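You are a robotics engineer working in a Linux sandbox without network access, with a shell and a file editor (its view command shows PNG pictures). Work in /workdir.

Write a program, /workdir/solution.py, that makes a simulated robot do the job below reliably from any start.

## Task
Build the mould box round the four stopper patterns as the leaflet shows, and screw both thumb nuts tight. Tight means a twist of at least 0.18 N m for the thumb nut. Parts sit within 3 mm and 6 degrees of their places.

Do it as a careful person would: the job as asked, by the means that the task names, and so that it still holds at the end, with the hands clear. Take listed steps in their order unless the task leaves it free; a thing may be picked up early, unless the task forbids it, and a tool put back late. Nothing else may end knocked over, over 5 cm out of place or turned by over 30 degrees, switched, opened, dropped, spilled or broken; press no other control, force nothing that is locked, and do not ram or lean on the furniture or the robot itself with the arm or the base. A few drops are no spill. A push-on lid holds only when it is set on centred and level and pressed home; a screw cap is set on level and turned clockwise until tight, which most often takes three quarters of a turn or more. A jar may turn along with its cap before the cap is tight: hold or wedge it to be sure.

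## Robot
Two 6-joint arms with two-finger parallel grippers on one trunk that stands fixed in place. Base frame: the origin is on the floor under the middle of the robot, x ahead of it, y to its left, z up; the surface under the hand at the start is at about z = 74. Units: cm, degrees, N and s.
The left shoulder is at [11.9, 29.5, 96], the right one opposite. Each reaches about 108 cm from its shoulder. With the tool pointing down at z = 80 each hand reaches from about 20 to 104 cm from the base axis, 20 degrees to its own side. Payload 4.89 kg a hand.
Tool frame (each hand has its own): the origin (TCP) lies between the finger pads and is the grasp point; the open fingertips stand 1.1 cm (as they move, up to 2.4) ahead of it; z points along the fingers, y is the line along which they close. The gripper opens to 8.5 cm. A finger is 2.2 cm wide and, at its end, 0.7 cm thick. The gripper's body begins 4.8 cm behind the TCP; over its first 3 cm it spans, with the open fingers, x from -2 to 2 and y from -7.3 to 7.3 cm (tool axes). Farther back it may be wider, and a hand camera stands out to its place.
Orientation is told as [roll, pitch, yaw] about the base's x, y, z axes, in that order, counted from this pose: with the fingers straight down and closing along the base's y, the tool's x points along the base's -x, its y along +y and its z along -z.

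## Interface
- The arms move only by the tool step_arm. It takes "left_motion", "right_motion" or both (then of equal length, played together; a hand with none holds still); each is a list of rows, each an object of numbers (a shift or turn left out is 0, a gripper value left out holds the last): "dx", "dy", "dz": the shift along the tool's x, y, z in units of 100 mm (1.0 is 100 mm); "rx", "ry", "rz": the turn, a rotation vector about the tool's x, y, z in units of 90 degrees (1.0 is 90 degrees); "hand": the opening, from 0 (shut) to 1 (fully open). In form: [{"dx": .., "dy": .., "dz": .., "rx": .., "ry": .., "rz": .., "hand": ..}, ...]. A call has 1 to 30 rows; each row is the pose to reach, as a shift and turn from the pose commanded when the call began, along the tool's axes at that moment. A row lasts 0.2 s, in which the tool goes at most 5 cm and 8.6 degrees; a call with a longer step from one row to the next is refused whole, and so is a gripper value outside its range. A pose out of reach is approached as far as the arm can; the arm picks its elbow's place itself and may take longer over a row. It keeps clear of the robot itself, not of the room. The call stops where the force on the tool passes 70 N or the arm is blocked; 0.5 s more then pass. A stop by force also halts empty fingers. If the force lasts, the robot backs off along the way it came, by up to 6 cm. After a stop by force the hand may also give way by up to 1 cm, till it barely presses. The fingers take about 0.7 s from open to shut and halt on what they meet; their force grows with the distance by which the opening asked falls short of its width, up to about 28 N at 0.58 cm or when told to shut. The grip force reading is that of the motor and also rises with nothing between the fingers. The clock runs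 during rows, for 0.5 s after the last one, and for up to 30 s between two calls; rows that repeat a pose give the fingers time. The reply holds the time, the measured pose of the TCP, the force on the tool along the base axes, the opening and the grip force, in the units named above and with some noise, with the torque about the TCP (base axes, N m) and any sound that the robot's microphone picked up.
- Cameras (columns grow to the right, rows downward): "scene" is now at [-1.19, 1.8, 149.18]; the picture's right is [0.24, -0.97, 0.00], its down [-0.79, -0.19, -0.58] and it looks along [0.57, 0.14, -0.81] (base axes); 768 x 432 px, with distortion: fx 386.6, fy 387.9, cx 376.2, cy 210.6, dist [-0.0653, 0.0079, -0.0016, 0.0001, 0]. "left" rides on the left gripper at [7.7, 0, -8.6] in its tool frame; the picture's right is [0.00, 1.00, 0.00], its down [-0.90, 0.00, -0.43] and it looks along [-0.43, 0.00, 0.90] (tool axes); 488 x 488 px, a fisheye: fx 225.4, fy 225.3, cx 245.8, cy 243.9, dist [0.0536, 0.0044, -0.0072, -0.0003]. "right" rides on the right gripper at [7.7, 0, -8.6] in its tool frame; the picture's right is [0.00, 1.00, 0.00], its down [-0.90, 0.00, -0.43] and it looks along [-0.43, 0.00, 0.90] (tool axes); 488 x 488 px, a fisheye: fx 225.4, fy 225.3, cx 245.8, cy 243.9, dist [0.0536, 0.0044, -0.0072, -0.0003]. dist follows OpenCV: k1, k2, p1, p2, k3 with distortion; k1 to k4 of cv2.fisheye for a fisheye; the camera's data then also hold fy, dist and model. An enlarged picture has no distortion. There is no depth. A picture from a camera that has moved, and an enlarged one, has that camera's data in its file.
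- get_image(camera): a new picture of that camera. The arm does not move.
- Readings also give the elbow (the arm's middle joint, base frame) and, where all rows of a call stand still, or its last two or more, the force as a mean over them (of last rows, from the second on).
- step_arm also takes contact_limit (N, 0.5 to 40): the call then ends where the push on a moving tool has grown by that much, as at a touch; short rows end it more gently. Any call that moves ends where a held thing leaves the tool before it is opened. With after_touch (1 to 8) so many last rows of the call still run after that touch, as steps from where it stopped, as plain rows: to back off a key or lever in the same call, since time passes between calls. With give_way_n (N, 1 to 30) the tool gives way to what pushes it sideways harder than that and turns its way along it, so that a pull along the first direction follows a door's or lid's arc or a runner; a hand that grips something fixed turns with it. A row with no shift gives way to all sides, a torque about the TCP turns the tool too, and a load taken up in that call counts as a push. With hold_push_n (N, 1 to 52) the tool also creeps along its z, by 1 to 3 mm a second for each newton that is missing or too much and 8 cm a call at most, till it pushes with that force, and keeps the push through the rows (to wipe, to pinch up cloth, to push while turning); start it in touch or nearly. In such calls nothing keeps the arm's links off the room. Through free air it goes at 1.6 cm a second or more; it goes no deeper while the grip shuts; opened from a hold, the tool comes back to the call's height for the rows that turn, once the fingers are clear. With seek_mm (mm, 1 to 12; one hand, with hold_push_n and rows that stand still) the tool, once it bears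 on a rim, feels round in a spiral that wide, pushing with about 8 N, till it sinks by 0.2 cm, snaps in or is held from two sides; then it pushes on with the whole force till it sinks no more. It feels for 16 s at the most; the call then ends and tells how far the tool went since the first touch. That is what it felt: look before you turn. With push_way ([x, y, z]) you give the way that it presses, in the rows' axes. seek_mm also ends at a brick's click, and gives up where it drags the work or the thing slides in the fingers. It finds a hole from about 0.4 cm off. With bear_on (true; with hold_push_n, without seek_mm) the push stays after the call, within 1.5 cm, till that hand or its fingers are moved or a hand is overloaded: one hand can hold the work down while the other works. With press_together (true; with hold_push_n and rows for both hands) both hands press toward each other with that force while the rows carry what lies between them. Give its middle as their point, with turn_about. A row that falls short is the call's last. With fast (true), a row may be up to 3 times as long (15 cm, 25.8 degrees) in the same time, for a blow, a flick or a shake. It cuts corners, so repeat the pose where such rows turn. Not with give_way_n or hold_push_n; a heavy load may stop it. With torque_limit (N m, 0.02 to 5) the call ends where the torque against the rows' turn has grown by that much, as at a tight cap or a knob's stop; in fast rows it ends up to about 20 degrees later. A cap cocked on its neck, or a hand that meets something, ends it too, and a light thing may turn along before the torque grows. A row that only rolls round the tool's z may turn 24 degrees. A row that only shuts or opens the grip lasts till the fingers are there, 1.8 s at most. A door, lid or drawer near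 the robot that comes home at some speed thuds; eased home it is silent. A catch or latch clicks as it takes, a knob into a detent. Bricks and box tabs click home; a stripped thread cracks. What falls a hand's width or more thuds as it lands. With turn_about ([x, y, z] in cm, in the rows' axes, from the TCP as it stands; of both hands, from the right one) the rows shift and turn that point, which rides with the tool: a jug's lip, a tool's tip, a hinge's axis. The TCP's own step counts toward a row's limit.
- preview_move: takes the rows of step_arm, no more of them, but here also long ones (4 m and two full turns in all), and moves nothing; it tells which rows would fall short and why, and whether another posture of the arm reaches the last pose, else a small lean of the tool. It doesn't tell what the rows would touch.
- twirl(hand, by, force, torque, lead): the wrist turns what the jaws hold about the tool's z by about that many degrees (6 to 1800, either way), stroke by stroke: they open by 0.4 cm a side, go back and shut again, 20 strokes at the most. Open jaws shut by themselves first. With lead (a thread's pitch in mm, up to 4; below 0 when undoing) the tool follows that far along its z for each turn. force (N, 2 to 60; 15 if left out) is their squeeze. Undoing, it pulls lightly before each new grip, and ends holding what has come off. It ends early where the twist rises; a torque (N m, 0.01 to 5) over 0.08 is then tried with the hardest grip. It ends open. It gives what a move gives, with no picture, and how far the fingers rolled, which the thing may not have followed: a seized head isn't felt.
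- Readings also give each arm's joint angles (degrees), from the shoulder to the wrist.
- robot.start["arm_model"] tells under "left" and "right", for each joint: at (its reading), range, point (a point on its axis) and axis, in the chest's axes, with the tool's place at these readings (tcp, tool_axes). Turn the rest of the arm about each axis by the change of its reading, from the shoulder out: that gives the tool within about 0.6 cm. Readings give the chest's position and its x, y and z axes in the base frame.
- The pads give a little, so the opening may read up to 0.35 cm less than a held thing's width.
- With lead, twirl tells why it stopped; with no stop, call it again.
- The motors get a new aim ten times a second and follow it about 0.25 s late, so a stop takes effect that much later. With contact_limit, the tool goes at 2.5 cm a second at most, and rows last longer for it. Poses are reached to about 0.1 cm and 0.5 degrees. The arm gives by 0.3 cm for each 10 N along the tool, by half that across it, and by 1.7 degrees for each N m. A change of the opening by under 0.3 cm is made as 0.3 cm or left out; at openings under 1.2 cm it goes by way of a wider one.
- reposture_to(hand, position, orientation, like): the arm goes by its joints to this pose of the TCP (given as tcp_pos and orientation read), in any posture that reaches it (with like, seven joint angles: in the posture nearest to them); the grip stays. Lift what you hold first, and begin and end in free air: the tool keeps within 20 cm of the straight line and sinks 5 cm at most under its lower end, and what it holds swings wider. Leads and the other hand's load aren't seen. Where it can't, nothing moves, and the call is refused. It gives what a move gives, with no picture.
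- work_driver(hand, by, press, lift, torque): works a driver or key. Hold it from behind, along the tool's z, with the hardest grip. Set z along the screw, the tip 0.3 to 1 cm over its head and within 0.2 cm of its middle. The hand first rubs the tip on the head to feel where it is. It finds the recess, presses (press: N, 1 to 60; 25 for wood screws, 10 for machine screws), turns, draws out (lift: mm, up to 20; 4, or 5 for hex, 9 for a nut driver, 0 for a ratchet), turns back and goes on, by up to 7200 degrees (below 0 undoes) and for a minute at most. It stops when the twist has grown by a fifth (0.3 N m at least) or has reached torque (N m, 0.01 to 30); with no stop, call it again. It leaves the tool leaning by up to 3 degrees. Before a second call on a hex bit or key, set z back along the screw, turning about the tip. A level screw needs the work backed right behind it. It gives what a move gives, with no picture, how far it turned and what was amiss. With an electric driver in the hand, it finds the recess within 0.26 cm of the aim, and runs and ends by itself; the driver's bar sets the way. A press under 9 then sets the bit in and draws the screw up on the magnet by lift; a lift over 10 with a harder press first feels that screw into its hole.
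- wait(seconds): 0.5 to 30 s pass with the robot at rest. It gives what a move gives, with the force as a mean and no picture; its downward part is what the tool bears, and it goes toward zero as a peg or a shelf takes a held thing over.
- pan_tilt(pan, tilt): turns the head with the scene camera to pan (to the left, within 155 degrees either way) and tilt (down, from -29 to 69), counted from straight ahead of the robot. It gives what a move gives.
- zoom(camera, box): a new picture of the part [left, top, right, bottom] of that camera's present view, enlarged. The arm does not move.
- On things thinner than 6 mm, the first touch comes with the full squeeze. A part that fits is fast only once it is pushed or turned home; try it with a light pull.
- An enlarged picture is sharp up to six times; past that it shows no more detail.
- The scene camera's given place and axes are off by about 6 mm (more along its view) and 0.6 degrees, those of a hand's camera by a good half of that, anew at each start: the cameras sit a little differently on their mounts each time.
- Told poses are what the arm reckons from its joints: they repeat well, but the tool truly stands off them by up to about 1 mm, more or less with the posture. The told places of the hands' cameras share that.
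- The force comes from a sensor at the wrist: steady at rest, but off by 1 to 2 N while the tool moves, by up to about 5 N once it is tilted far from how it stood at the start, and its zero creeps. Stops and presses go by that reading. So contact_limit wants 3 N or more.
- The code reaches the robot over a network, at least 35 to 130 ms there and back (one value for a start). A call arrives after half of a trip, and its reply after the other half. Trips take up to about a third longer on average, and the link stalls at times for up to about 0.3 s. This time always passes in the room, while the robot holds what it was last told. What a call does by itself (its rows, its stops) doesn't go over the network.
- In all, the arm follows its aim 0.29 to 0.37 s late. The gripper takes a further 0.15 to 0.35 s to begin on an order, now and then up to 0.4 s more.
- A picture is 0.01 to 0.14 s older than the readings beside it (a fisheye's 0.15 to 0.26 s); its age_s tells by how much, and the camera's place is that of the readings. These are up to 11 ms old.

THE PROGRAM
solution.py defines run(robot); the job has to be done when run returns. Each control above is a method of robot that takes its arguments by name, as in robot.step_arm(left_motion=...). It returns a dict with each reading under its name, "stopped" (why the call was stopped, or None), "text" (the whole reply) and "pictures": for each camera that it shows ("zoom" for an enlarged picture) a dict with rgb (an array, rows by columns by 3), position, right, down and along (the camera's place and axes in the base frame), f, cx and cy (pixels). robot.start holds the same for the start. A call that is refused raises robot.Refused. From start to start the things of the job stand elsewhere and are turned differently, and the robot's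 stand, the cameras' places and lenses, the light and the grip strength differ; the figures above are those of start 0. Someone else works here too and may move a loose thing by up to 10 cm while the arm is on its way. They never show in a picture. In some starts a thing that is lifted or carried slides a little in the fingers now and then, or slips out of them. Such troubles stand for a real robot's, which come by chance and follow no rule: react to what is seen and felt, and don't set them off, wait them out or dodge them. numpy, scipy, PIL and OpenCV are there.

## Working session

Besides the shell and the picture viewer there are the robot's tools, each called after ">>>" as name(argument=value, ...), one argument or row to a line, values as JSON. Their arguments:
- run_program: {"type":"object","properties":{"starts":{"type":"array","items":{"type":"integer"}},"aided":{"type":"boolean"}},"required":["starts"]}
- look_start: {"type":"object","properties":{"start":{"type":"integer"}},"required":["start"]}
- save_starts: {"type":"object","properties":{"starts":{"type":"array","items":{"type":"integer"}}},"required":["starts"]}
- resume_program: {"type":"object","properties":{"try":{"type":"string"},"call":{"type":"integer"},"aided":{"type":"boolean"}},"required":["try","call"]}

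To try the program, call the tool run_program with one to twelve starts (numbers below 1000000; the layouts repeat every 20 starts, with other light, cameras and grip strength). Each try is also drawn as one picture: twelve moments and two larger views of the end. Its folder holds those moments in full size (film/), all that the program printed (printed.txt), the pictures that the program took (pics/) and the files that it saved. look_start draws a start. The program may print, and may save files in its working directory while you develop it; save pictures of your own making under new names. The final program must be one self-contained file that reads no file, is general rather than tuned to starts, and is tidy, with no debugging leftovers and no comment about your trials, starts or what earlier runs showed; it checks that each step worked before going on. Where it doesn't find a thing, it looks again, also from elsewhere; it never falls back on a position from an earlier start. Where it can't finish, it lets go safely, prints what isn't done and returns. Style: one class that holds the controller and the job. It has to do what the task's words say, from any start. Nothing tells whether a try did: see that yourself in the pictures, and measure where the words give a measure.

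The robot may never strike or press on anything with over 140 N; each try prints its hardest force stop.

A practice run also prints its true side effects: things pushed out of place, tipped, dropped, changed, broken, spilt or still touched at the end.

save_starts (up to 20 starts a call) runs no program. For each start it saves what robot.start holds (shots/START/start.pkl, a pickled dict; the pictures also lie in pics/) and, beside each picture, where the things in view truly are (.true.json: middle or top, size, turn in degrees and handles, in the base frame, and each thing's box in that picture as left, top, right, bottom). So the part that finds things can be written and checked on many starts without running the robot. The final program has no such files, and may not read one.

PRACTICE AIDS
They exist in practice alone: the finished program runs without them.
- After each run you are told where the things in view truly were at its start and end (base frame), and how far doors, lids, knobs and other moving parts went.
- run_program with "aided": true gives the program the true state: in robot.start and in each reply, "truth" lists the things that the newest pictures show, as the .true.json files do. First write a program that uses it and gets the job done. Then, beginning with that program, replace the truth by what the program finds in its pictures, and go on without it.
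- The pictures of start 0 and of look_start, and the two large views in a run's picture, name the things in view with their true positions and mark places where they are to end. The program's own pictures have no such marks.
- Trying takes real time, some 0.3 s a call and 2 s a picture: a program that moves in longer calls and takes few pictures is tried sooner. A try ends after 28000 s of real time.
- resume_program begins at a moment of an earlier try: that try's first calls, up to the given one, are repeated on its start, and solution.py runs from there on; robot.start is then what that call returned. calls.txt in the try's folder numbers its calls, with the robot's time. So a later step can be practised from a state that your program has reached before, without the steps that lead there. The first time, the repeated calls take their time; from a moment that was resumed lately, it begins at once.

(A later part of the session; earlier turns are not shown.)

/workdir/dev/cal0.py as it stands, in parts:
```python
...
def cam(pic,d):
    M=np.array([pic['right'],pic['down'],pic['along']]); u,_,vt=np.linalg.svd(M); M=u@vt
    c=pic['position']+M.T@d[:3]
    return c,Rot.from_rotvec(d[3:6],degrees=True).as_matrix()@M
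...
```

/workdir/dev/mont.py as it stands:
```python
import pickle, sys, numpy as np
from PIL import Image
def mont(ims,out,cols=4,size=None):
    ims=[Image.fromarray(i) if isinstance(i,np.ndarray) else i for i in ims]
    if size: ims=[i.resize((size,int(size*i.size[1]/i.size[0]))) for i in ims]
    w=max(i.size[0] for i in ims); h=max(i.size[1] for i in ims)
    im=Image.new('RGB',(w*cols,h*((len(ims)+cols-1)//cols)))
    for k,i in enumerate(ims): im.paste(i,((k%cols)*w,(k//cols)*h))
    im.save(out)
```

View /workdir/view/a.png

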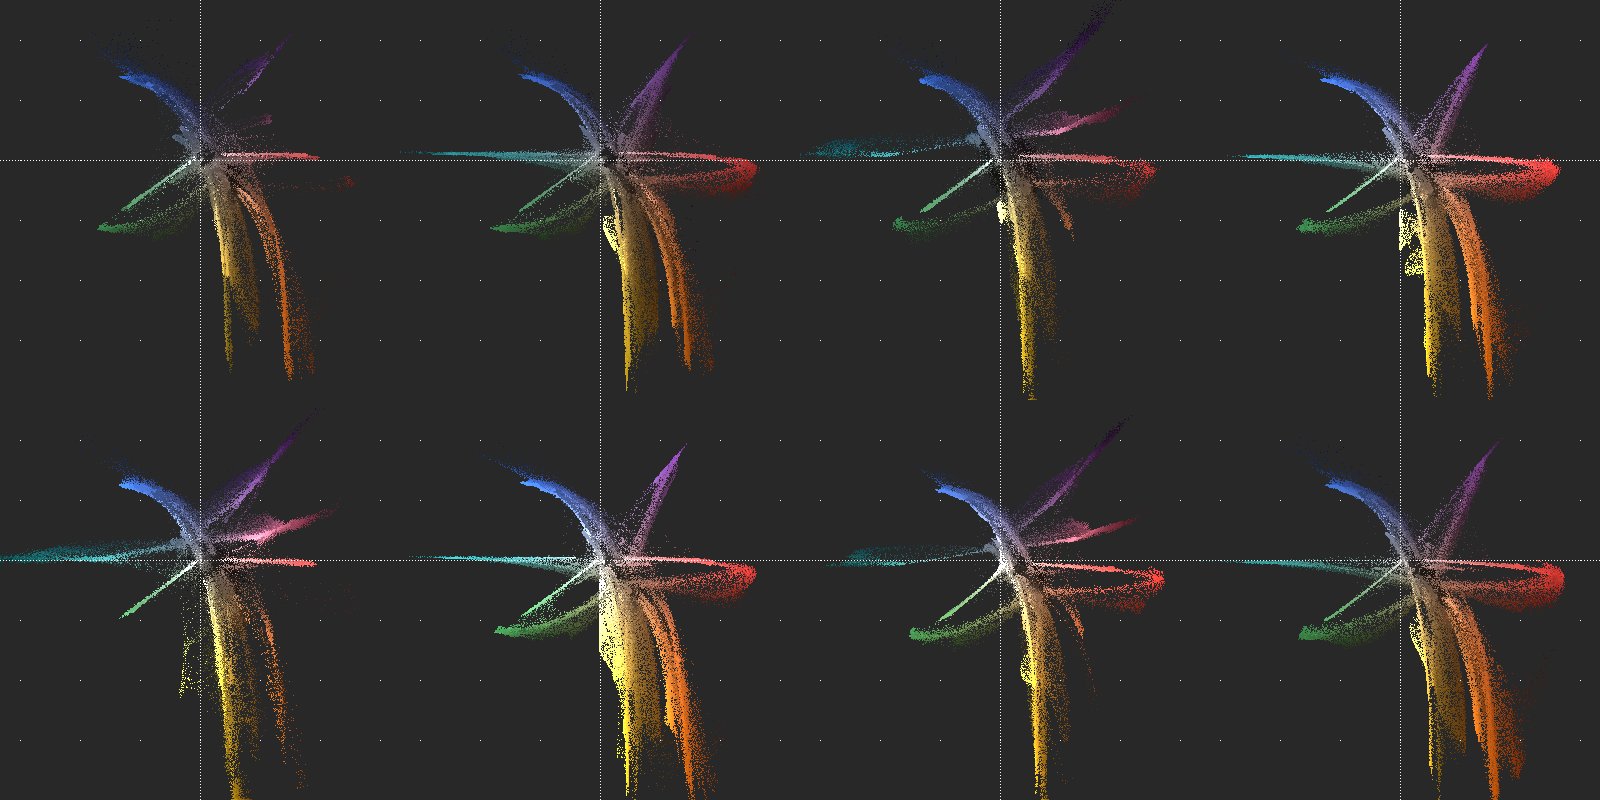

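```bash
cd /workdir; mkdir -p src
cat > src/a_core.py <<'EOF'
"""Builds the mould box of the leaflet with two arms and their hand cameras.

Lengths are in cm and angles in degrees. A pose is a 4 x 4 matrix. A part's own
frame has its origin in the middle of its foot and z upward, as it is built in.
"""
from types import SimpleNamespace

import cv2
import numpy as np
from scipy import ndimage
from scipy.optimize import least_squares
from scipy.spatial.transform import Rotation

# ---------------------------------------------------------------------- geometry

UP = np.array([0.0, 0.0, 1.0])
TOOL_DOWN = np.diag([-1.0, 1.0, -1.0])


def turn(vector):
    return Rotation.from_rotvec(np.asarray(vector, float), degrees=True).as_matrix()


def turn_vector(matrix):
    return Rotation.from_matrix(matrix[:3, :3]).as_rotvec(degrees=True)


def pose(place=(0, 0, 0), axes=np.eye(3)):
    matrix = np.eye(4)
    matrix[:3, :3], matrix[:3, 3] = axes, place
    return matrix


def upright(x, y, z, yaw=0.0):
    return pose((x, y, z), turn((0, 0, yaw)))


def nudge(step):
    """The pose of a shift (first three numbers) and a rotation vector (last three)."""
    return pose(step[:3], turn(step[3:]))


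def raised(frame, height):
    return pose(height * UP) @ frame


def inverse(frame):
    return pose(-frame[:3, :3].T @ frame[:3, 3], frame[:3, :3].T)


def carry(frame, points):
    return np.asarray(points, float) @ frame[:3, :3].T + frame[:3, 3]


def yaw_of(frame):
    return np.degrees(np.arctan2(frame[1, 0], frame[0, 0]))


def tilt_of(frame):
    return np.degrees(np.arccos(np.clip(frame[2, 2], -1, 1)))


def wrap(angle, period=360.0):
    return (angle + period / 2) % period - period / 2


def gap(first, second):
    """The distance of two poses, seen from above."""
    return float(np.hypot(*(first[:2, 3] - second[:2, 3])))


def circle(radius, z, x=0.0, y=0.0, count=40):
    angle = np.linspace(0, 2 * np.pi, count, endpoint=False)
    return np.c_[x + radius * np.cos(angle), y + radius * np.sin(angle), np.full(count, z)]


def rectangle(half_x, half_y, z, x=0.0, y=0.0):
    return np.array([(x + i * half_x, y + j * half_y, z)
                     for i, j in ((1, 1), (-1, 1), (-1, -1), (1, -1))], float)


def lathe(profile, x=0.0, y=0.0, count=40):
    """The corners of a convex body of revolution, from its (radius, z) profile."""
    return np.vstack([circle(radius, z, x, y, count) for radius, z in profile])


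def block(half_x, half_y, low, high, x=0.0, y=0.0, bevel=0.0):
    levels = [(0, low), (0, high)] if not bevel else [
        (bevel, low), (0, low + bevel), (0, high - bevel), (bevel, high)]
    return np.vstack([rectangle(half_x - cut, half_y - cut, z, x, y) for cut, z in levels])


# ---------------------------------------------------------------------- the kit

TABLE = 74.0
DECK = 1.75                         # the top of the base plate, over its foot
QUARTERS = ((1, 1), (-1, 1), (-1, -1), (1, -1))
RING_X = {"red": -5.1, "yellow": -1.7, "green": 1.7, "blue": 5.1}
DOME_PINS = [(3.4 * i, 2.72 * j) for i, j in QUARTERS]
POCKET_X, POCKET_Y, POCKET_DEPTH = 8.47, 4.185, 1.2
POCKETS = [(POCKET_X * i, POCKET_Y * j) for i, j in QUARTERS]
STUD_X, STUD_TOP = 11.2, DECK + 7.95
WALL_HEIGHT, BAR_HEIGHT = 6.0, 1.0
SHANK = lathe([(1.04, 0), (1.04, 1.9)])


def shape(name, colour, solids, marks=(), fold=0, foot=0.0):
    """A kind of part: convex solids, closed lines on its top faces, the angle after which
    it looks the same again (0 if round) and how high over the table it is laid out."""
    corners = np.vstack(solids)
    return SimpleNamespace(name=name, colour=colour, solids=solids, marks=list(marks), fold=fold,
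                           foot=foot, half=np.abs(corners[:, :2]).max(0), height=corners[:, 2].max())


PLATE = shape("base plate", "white", [block(12.714, 6.746, 0, DECK)], fold=180, marks=(
    [circle(1.338, DECK, x) for x in RING_X.values()]
    + [rectangle(1.148, 1.148, DECK, x, y) for x, y in POCKETS]))
STUDS = [lathe([(0.29, DECK), (0.29, STUD_TOP)], i * STUD_X, count=12) for i in (-1, 1)]
PATTERNS = {
    "red": shape("ball pattern", "red", [SHANK, lathe(
        [(1.36 * np.sin(a), 3.1 + 1.36 * np.cos(a)) for a in np.linspace(0.05, 2.6, 16)])]),
    "yellow": shape("faceted pattern", "yellow", [SHANK, lathe(
        [(0.95, 1.9), (1.41, 2.55), (1.41, 3.75), (0.72, 4.5)], count=8)], fold=45),
    "green": shape("pointed pattern", "green", [SHANK, lathe(
        [(0.9, 1.9), (1.22, 2.17), (1.3, 2.6), (1.2, 3.2), (0.8, 4.07), (0.2, 5.0)])]),
    "blue": shape("drum pattern", "blue", [SHANK, lathe(
        [(1.1, 1.9), (1.3, 2.15), (1.3, 3.7), (1.12, 3.95)])]),
}
DOME = shape("locating dome", "yellow", [lathe([(0.7, 0), (0.7, 1.25), (0.52, 1.66), (0.15, 1.82)])])
POST = shape("corner post", "black", fold=90, solids=[block(0.49, 0.49, 0, 6.95)] + [
    block(0.37, 0.37, 0, 6.95, 0.61 * i, 0.61 * j, bevel=0.1) for i, j in QUARTERS])
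LONG_WALL = shape("long wall", "white", [block(7.93, 0.2, 0, WALL_HEIGHT)], fold=180, foot=0.5)
SHORT_WALL = shape("short wall", "white", [block(3.65, 0.2, 0, WALL_HEIGHT)], fold=180, foot=0.5)
BAR = shape("clamp bar", "blue", [block(12.7, 1.3, 0, BAR_HEIGHT)], fold=180, foot=1.0, marks=[
    circle(0.45, BAR_HEIGHT, -STUD_X), circle(0.75, BAR_HEIGHT), circle(0.45, BAR_HEIGHT, STUD_X)])
NUT = shape("thumb nut", "yellow", marks=[circle(0.43, 1.45)], solids=[
    lathe([(0.75, 0), (0.75, 0.45)]), lathe([(1.36, 0.47), (1.36, 1.4), (1.31, 1.45)])])
FUNNEL = shape("funnel", "orange", [lathe([(0.58, 0), (0.58, 1.3)]),
                                    lathe([(1.1, 1.3), (2.2, 3.3), (2.2, 4.3)])])

# ---------------------------------------------------------------------- the hand


def tip_reach(opening):
    """How far the fingertips stand ahead of the TCP."""
    return float(np.interp(opening, (0.5, 1.45, 2.65, 4.43, 6.05, 8.53), (2.44, 2.42, 2.38, 2.19, 1.87, 1.07)))


def finger_solids(opening):
    """Pads, their backs and the linkages, in the tool frame."""
    tip, inner, solids = tip_reach(opening), opening / 2, []
    for side in (-1, 1):
        linkage = [(1.5, inner, tip - 3.8), (1.5, inner + 1.4, tip - 3.7), (1.3, inner + 3.3, tip - 4.3),
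                   (1.9, inner / 2, -3.6), (1.3, 7.0, -7.0), (1.5, 6.8, -8.2), (2.0, 0.5, -8.2)]
        solids += [block(1.1, 0.35, tip - 3.8, tip, y=side * (inner + 0.35)),
                   block(0.8, 0.35, tip - 4.2, tip - 0.6, y=side * (inner + 1.05)),
                   np.array([(i * x, side * y, z) for x, y, z in linkage for i in (-1, 1)])]
    return solids


PALM = block(1.5, 2.0, -8.0, -4.6)
HAND_BODY = [PALM, lathe([(3.8, -22.0), (3.8, -10.0)], count=12),
             block(1.3, 1.8, -12.0, -8.2, x=-4.3), block(1.8, 1.4, -12.0, -8.2, x=8.1)]

# ---------------------------------------------------------------------- pictures


def ramp(value, start, end):
    return np.clip((value - start) / (end - start), 0, 1)


def table_tone(rgb):
    """The table's log colour in a picture, or None where little of the table shows."""
    log = np.log(cv2.blur(rgb, (5, 5))[::4, ::4] + 6.0).reshape(-1, 3)
    red, blue = log[:, 0] - log[:, 1], log[:, 2] - log[:, 1]
    brown = (red > 0.06) & (red < 0.45) & (blue < -0.06) & (blue > -0.4) & (log[:, 1] > 3.7)
    brown &= np.abs(red + blue) < 0.14
    if brown.mean() < 0.25:
        return None
    return np.array([np.median(channel[brown]) for channel in (red, blue, log[:, 1])])


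def colour_score(view, colour):
    """How well each pixel has the colour, from 0 to 1, judged against the table's tone."""
    if colour not in view.scores:
        red, blue, light = view.tones
        warmth, edge = red - blue, red - 0.32 + 0.17 * blue
        view.scores[colour] = {
            "red": lambda: ramp(red, 0.4, 0.65) * ramp(blue, -0.55, -0.35) * ramp(blue, 0.3, 0.15),
            "green": lambda: ramp(red, -0.05, -0.3) * ramp(blue, -0.05, -0.2),
            "blue": lambda: ramp(blue, 0.2, 0.36) * ramp(red, 0.1, -0.05),
            "orange": lambda: ramp(edge, -0.08, 0.02) * ramp(blue, -0.25, -0.45),
            "yellow": lambda: ramp(edge, 0.04, -0.04) * ramp(red, -0.25, -0.1) * np.maximum(
                ramp(blue, -0.45, -0.7), ramp(blue, -0.2, -0.3) * ramp(light, 0.65, 0.8)),
            "black": lambda: ramp(np.hypot(red, blue), 0.5, 0.35) * np.maximum(
                ramp(light, -0.45, -0.8), ramp(warmth, 0.2, 0.1) * ramp(light, 0.25, 0.05)),
            "white": lambda: (ramp(np.hypot(red, blue), 0.24, 0.14) * ramp(light, -0.5, -0.25)),
            "table": lambda: (ramp(warmth, 0.08, 0.14) * ramp(warmth, 0.62, 0.54)
                              * ramp(np.abs(red + blue), 0.12, 0.08)
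                              * ramp(light, -0.9, -0.7) * ramp(light, 0.5, 0.4)),
        }[colour]().astype(np.float32)
    return view.scores[colour]


def project(view, points):
    local = carry(view.sight, points)
    return view.focal * local[..., :2] / np.maximum(local[..., 2:], 1.0) + view.centre


def point_at(view, pixel, z):
    """Where a pixel's ray meets the level z."""
    camera = inverse(view.sight)
    ray = camera[:3, :3] @ np.r_[(np.asarray(pixel) - view.centre) / view.focal, 1.0]
    return camera[:3, 3] + ray * (z - camera[2, 3]) / min(ray[2], -1e-3)


def paint(mask, outlines):
    for outline in outlines:
        hull = cv2.convexHull(np.clip(outline, -2e4, 2e4).astype(np.float32))
        cv2.fillConvexPoly(mask, np.round(hull[:, 0] * 16).astype(np.int32), 1, shift=4)
    return mask


def hide(view, solids):
    """The view with the solids (base frame) masked out as well."""
    cover = paint(np.zeros(view.free.shape, np.uint8), [project(view, solid) for solid in solids])
    rim = 2 * int(1.5 + view.focal / 300) + 1
    return SimpleNamespace(**{**vars(view), "free": view.free * (1 - cv2.dilate(cover, np.ones((rim, rim))))})


def pick_pixels(image, pixels):
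    pixels = np.asarray(pixels, np.float32)
    return cv2.remap(image, pixels[..., 0], pixels[..., 1], cv2.INTER_LINEAR)


def match(view, kind, frame, slack):
    """Slides the part's silhouette over its colour, by up to slack cm.

    Gives how well it fills the silhouette and no more (1 at best) and the shifted pose,
    or None where too little of the place shows."""
    middle = carry(frame, (0, 0, kind.height / 2))
    depth = carry(view.sight, middle)[2]
    if depth < 4:
        return None
    shrink = min(1.0, 16 * depth / view.focal)
    per_cm = shrink * view.focal / depth
    outlines = [project(view, carry(frame, solid)) * shrink for solid in kind.solids]
    rim, room = int(0.45 * per_cm + 1.5), int(slack * per_cm + 1)
    low = np.floor(np.vstack(outlines).min(0)) - rim - 1
    size = (np.ceil(np.vstack(outlines).max(0)) + rim + 2 - low).astype(int)
    if size.max() > 1500 or (low + size < 0).any() or (low > shrink * np.array(view.free.shape[::-1])).any():
        return None
    inside = paint(np.zeros(size[::-1], np.uint8), [outline - low for outline in outlines])
    around = cv2.dilate(inside, cv2.getStructuringElement(cv2.MORPH_ELLIPSE, (2 * rim + 1,) * 2)) - inside
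    warp = np.array([[shrink, 0, room - low[0]], [0, shrink, room - low[1]]])
    score, free = (cv2.warpAffine(image, warp, tuple(int(n) for n in size + 2 * room))
                   for image in (colour_score(view, kind.colour), view.free))
    means, shown = [], []
    for region in (inside.astype(np.float32), around.astype(np.float32)):
        seen = cv2.matchTemplate(free, region, cv2.TM_CCORR)
        means.append(cv2.matchTemplate(score * free, region, cv2.TM_CCORR) / np.maximum(seen, 1))
        shown.append(seen / region.sum())
    if shown[0][room, room] < 0.55 or shown[1][room, room] < 0.25:
        return None
    quality = np.where((shown[0] > 0.5) & (shown[1] > 0.2), means[0] - means[1], -1)
    row, column = np.unravel_index(quality.argmax(), quality.shape)
    pixel = project(view, middle) + np.array([column - room, row - room]) / shrink
    return float(quality.max()), pose(point_at(view, pixel, middle[2]) - middle) @ frame


def along_loop(loop, flat, spacing):
    """Evenly spread points of a closed line and the normals of its picture there."""
    ahead = np.roll(flat, -1, 0) - flat
    length = np.linalg.norm(ahead, axis=1) + 1e-9
    marks = np.arange(spacing / 2, min(length.sum(), 6000), spacing)
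    starts = np.cumsum(length) - length
    leg = np.searchsorted(starts, marks, side="right") - 1
    share = ((marks - starts[leg]) / length[leg])[:, None]
    normal = ahead[leg][:, ::-1] * (1, -1) / length[leg, None]
    return loop[leg] * (1 - share) + np.roll(loop, -1, 0)[leg] * share, normal


def trace(view, kind, frame, spacing=4.0):
    """The points of a part where the view shows an edge, their normals in the picture,
    and whether each lies on the silhouette (its normal then points outward)."""
    flats = [project(view, carry(frame, solid)) for solid in kind.solids]
    hulls = [cv2.convexHull(flat.astype(np.float32), returnPoints=False)[:, 0] for flat in flats]
    found = []
    for index, (solid, flat, hull) in enumerate(zip(kind.solids, flats, hulls)):
        points, normals = along_loop(solid[hull], flat[hull], spacing)
        pixels, keep = project(view, carry(frame, points)), np.ones(len(points), bool)
        for other in set(range(len(flats))) - {index}:
            corners = flats[other][hulls[other]]
            outward = (np.roll(corners, -1, 0) - corners)[:, ::-1] * (1, -1)
            outward /= np.linalg.norm(outward, axis=1, keepdims=True) + 1e-9
            keep &= ((pixels + 1.5 * normals) @ outward.T - (corners * outward).sum(1)).max(1) > 1.0
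        found.append((points[keep], normals[keep], np.ones(keep.sum(), bool)))
    if carry(inverse(view.sight @ frame), (0, 0, 0))[2] > kind.height:
        for mark in kind.marks:
            points, normals = along_loop(mark, project(view, carry(frame, mark)), spacing)
            found.append((points, normals, np.zeros(len(points), bool)))
    points, normals, outer = (np.concatenate(column) for column in zip(*found))
    shown = pick_pixels(view.free, project(view, carry(frame, points))[None])[0] > 0.99
    return points[shown], normals[shown], outer[shown]


def find_edges(view, kind, frame, radius):
    """Looks for each traced point's edge within radius pixels along its normal.

    Gives the points, the normals, the edges' pixels and a weight (0 where there is none)."""
    points, normals, outer = trace(view, kind, frame)
    if len(points) < 4:
        return np.zeros((0, 3)), np.zeros((0, 2)), np.zeros((0, 2)), np.zeros(0)
    pixels = project(view, carry(frame, points))
    steps = np.arange(-radius - 3, radius + 3.1, 0.5)
    lines = pixels[:, None] + steps[:, None] * normals[:, None]
    tangents = normals[:, None, ::-1] * (1, -1)
    colours = sum(pick_pixels(view.edges, lines + side * tangents) for side in (-1, 0, 1)) / 3
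    slope = np.linalg.norm(ndimage.gaussian_filter1d(colours, 1.5, axis=1, order=1), axis=2) * 2
    own = pick_pixels(colour_score(view, kind.colour), lines)
    drop = np.roll(own, 5, 1) - np.roll(own, -5, 1)
    merit = np.sqrt(slope) * np.where(outer[:, None], np.clip(0.35 + drop, 0.1, 1), 1)
    merit *= np.exp(-0.5 * (steps / (0.5 + radius)) ** 2) * (np.abs(steps) <= radius)
    merit *= (slope >= np.roll(slope, 1, 1)) & (slope >= np.roll(slope, -1, 1))
    merit *= pick_pixels(view.free, lines) > 0.99
    rows, best = np.arange(len(points)), np.clip(merit.argmax(1), 1, len(steps) - 2)
    before, peak, after = (slope[rows, best + i] for i in (-1, 0, 1))
    offset = steps[best] + 0.25 * np.clip((before - after) / (before - 2 * peak + after - 1e-9), -1, 1)
    return points, normals, pixels + offset[:, None] * normals, ramp(peak, 0.012, 0.04) * (merit.max(1) > 0)


def fit(views, kind, frame, spread, search=0.25):
    """Pulls a part's pose onto the edges in the views.

    spread holds how far each of its six freedoms (own frame, about its middle) may be off,
    search how far the edges may be. Gives the pose and the share of edges that agree."""
    stiffness = 1 / np.maximum(np.asarray(spread, float), 1e-4) ** 2
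    centre = pose((0, 0, kind.height / 2))
    total, current, support = np.zeros(6), frame, 0.0
    for share in (1.0, 0.6, 0.35, 0.2, 0.0, 0.0):
        sightings = []
        for view in views:
            depth = max(carry(view.sight, current[:3, 3])[2], 4.0)
            radius = max(2.5, share * search * view.focal / depth)
            sightings.append((view, radius, *find_edges(view, kind, current, radius)))
        for _ in range(3):
            curvature, pull, agreed = np.diag(stiffness), -stiffness * total, []
            for view, radius, points, normals, edges, weight in sightings:
                local = carry(view.sight @ current, points)
                miss = ((edges - project(view, carry(current, points))) * normals).sum(1)
                towards = np.c_[normals, -(normals * local[:, :2]).sum(1) / local[:, 2]]
                towards = towards * view.focal / local[:, 2:] @ (view.sight @ current)[:3, :3]
                slope = np.c_[towards, np.radians(np.cross(points - centre[:3, 3], towards))]
                agreed.append((np.abs(miss) < 1.0 + view.focal / 1500) & (weight > 0))
                weight = weight / (1 + (3 * miss / radius) ** 2) / 4
                curvature = curvature + slope.T @ (slope * weight[:, None])
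                pull = pull + slope.T @ (weight * miss)
            total = total + np.linalg.solve(curvature, pull)
            current = frame @ centre @ nudge(total) @ inverse(centre)
        agreed = np.concatenate(agreed)
        support = agreed.sum() / max(len(agreed), 25)
    return current, float(support)


# ---------------------------------------------------------------------- maps of the table

CELL = 0.3
MAP_X, MAP_Y = np.arange(18, 122, CELL), np.arange(-66, 80, CELL)
MAP_ORIGIN = np.array([MAP_X[0], MAP_Y[0]])
MAP_POINTS = np.dstack(np.meshgrid(MAP_X, MAP_Y, [0.0], indexing="ij"))


def from_above(view, image, z):
    """A picture laid out on the map's cells as if all that it shows were at the level z."""
    lens = np.array([[view.focal, 0, view.centre[0]], [0, view.focal, view.centre[1]], [0, 0, 1]])
    cells = np.array([[0, CELL, MAP_X[0]], [CELL, 0, MAP_Y[0]], [0, 0, z], [0, 0, 1]])
    warp = lens @ view.sight[:3] @ cells
    ahead = warp[2, 0] * np.arange(len(MAP_Y)) + warp[2, 1] * np.arange(len(MAP_X))[:, None] + warp[2, 2] > 1
    return ahead * cv2.warpPerspective(image, warp, (len(MAP_Y), len(MAP_X)),
                                       flags=cv2.INTER_LINEAR | cv2.WARP_INVERSE_MAP)


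def colour_map(views, colour, levels):
    """For each cell, the share of the views that show the colour there at the levels."""
    total, count = np.zeros((2, len(MAP_X), len(MAP_Y)), np.float32)
    for view in views:
        for z in levels:
            total += from_above(view, colour_score(view, colour) * view.free, z)
            count += from_above(view, view.free, z)
    return total / np.maximum(count, 0.7 * len(levels))


def footprint(solids, margin=0.0):
    """The map's cells under the solids (base frame)."""
    mask = paint(np.zeros((len(MAP_X), len(MAP_Y)), np.uint8),
                 [((solid[:, :2] - MAP_ORIGIN) / CELL)[:, ::-1] for solid in solids])
    size = 2 * int(round(margin / CELL)) + 1
    return cv2.dilate(mask, cv2.getStructuringElement(cv2.MORPH_ELLIPSE, (size, size))) > 0


def placed(kind, frame):
    return [carry(frame, solid) for solid in kind.solids]


def candidates(views, kind, count, where=None):
    """The upright poses on the table at which the views best show a part's colour and plan."""
    foot = TABLE + kind.foot
    evidence = colour_map(views, kind.colour, foot + kind.height * np.array([0.45, 0.7, 0.95]))
    half = int(np.hypot(*kind.half) / CELL + 5)
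    best, best_yaw = np.full(evidence.shape, -1.0, np.float32), np.zeros(evidence.shape)
    for yaw in np.arange(0, 180, 2.5) if kind.fold == 180 else [0.0]:
        plan = [(solid[:, :2] / CELL + half)[:, ::-1] for solid in placed(kind, upright(0, 0, 0, yaw))]
        inside = paint(np.zeros((2 * half + 1,) * 2, np.uint8), plan)
        around = cv2.dilate(inside, np.ones((9, 9))) - cv2.dilate(inside, np.ones((3, 3)))
        response = cv2.filter2D(evidence, -1, (inside / inside.sum() - around / around.sum()).astype(np.float32))
        best_yaw[response > best] = yaw
        best = np.maximum(best, response)
    if where is not None:
        best[~where] = -1
    found = []
    while len(found) < count and best.max() > 0.1:
        i, j = np.unravel_index(best.argmax(), best.shape)
        found.append(upright(MAP_X[i], MAP_Y[j], foot, best_yaw[i, j]))
        best[footprint(placed(kind, found[-1]), 1.0)] = -1
    return found


def confirm(views, kind, frame, slack=0.5):
    """How well the views together show the part near the pose, and the pose they agree on."""
    best = (0.0, frame)
    for yaw in {90: range(0, 90, 15), 180: (-2, -1, 0, 1, 2)}.get(kind.fold, [0]):
        turned = frame @ upright(0, 0, 0, yaw)
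        hits = sorted(filter(None, (match(view, kind, turned, slack) for view in views)), key=lambda hit: -hit[0])
        hits = hits[:int(np.ceil(0.75 * len(hits)))]
        if hits and np.mean([hit[0] for hit in hits]) > best[0]:
            place = np.median([hit[1][:3, 3] for hit in hits], axis=0)
            best = (float(np.mean([hit[0] for hit in hits])), pose(place, turned[:3, :3]))
    return best


def make_view(picture, tone, opening, mount, correction):
    """A picture with its camera, its colours against the table's tone and the hand masked out."""
    left, _, right = np.linalg.svd(np.array([picture[axis] for axis in ("right", "down", "along")]).T)
    told = pose(picture["position"], left @ right)
    rgb = picture["rgb"].astype(np.float32)
    log = np.log(cv2.GaussianBlur(rgb, (0, 0), 0.9) + 6)
    tones = (log[..., 0] - log[..., 1] - tone[0] + 0.19, log[..., 2] - log[..., 1] - tone[1] - 0.18,
             log[..., 1] - tone[2])
    root = np.sqrt((rgb + 6) / np.exp(tone[2]))
    grey = root.mean(2, keepdims=True)
    view = SimpleNamespace(told=told, sight=inverse(told @ nudge(correction)), tool=told @ inverse(mount),
                           focal=picture["f"], centre=np.array([picture["cx"], picture["cy"]]) - 0.5,
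                           tones=tones, scores={}, edges=(grey + 2 * (root - grey)).astype(np.float32),
                           free=np.pad(np.ones(np.subtract(rgb.shape[:2], 4), np.float32), 2))
    return hide(view, [carry(view.tool, solid) for solid in finger_solids(opening) + [PALM]])
EOF
cat > dev/off.py <<'EOF'
import sys,pickle,time; sys.path[:0]=['src','dev']
from a_core import *
import a_core
from mont import mont
np.set_printoptions(precision=3,suppress=True,linewidth=200)
a=np.radians(25.54)
MOUNT=pose((7.71,0,-8.58),np.array([[0,1,0],[-np.cos(a),0,-np.sin(a)],[-np.sin(a),0,np.cos(a)]]).T)
def load(run,corr=None,tone=None):
    L=pickle.load(open(f'runs/{run}/log.pkl','rb')); V=[]; T={}
    for l in L:
        t=table_tone(l['pic']['rgb'])
        if t is not None and not (tone and l['cam'] in T): T[l['cam']]=t
        v=make_view(l['pic'],T.get(l['cam'],np.array([.19,-.17,4.5])),l['read'].get(l['cam']+'_gripper_width',8.5),MOUNT,np.zeros(6) if corr is None else corr[l['cam']])
        v.tag=l['tag']; v.side=l['cam']; v.rgb=l['pic']['rgb']; v.read=l['read']; V.append(v)
    return V
def draw(v,kind,T,im=None,col=(0,255,255)):
    im=v.rgb.copy() if im is None else im
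    p,n,o=trace(v,kind,T)
    for u in project(v,carry(T,p)):
        if 0<=u[0]<im.shape[1]-1 and 0<=u[1]<im.shape[0]-1: im[int(round(u[1])),int(round(u[0]))]=col
    return im
def classes(v):
    out=np.zeros(v.rgb.shape,np.float32)
    for c,col in dict(table=(90,60,40),white=(255,255,255),black=(255,0,255),red=(255,0,0),green=(0,255,0),blue=(0,0,255),yellow=(255,255,0),orange=(255,128,0)).items():
        s=colour_score(v,c)[...,None]; out=out*(1-s)+s*np.array(col)
    return (out*(0.3+0.7*v.free[...,None])).astype(np.uint8)
EOF
cat > dev/t.py <<'EOF'
import sys; sys.path.insert(0,'dev')
from off import *
ims=[]
for s,idx in ((21,[2,3,8,15,16,21]),(29,[2,3,7,15,16,21]),(36,[1,3,8,14,16,20])):
    V=load(f'007_start{s}'); ims+=[classes(V[i]) for i in idx]
mont(ims,'view/a.png',cols=6,size=330)
EOF
python3 dev/t.py
```

```text
(no output)
```

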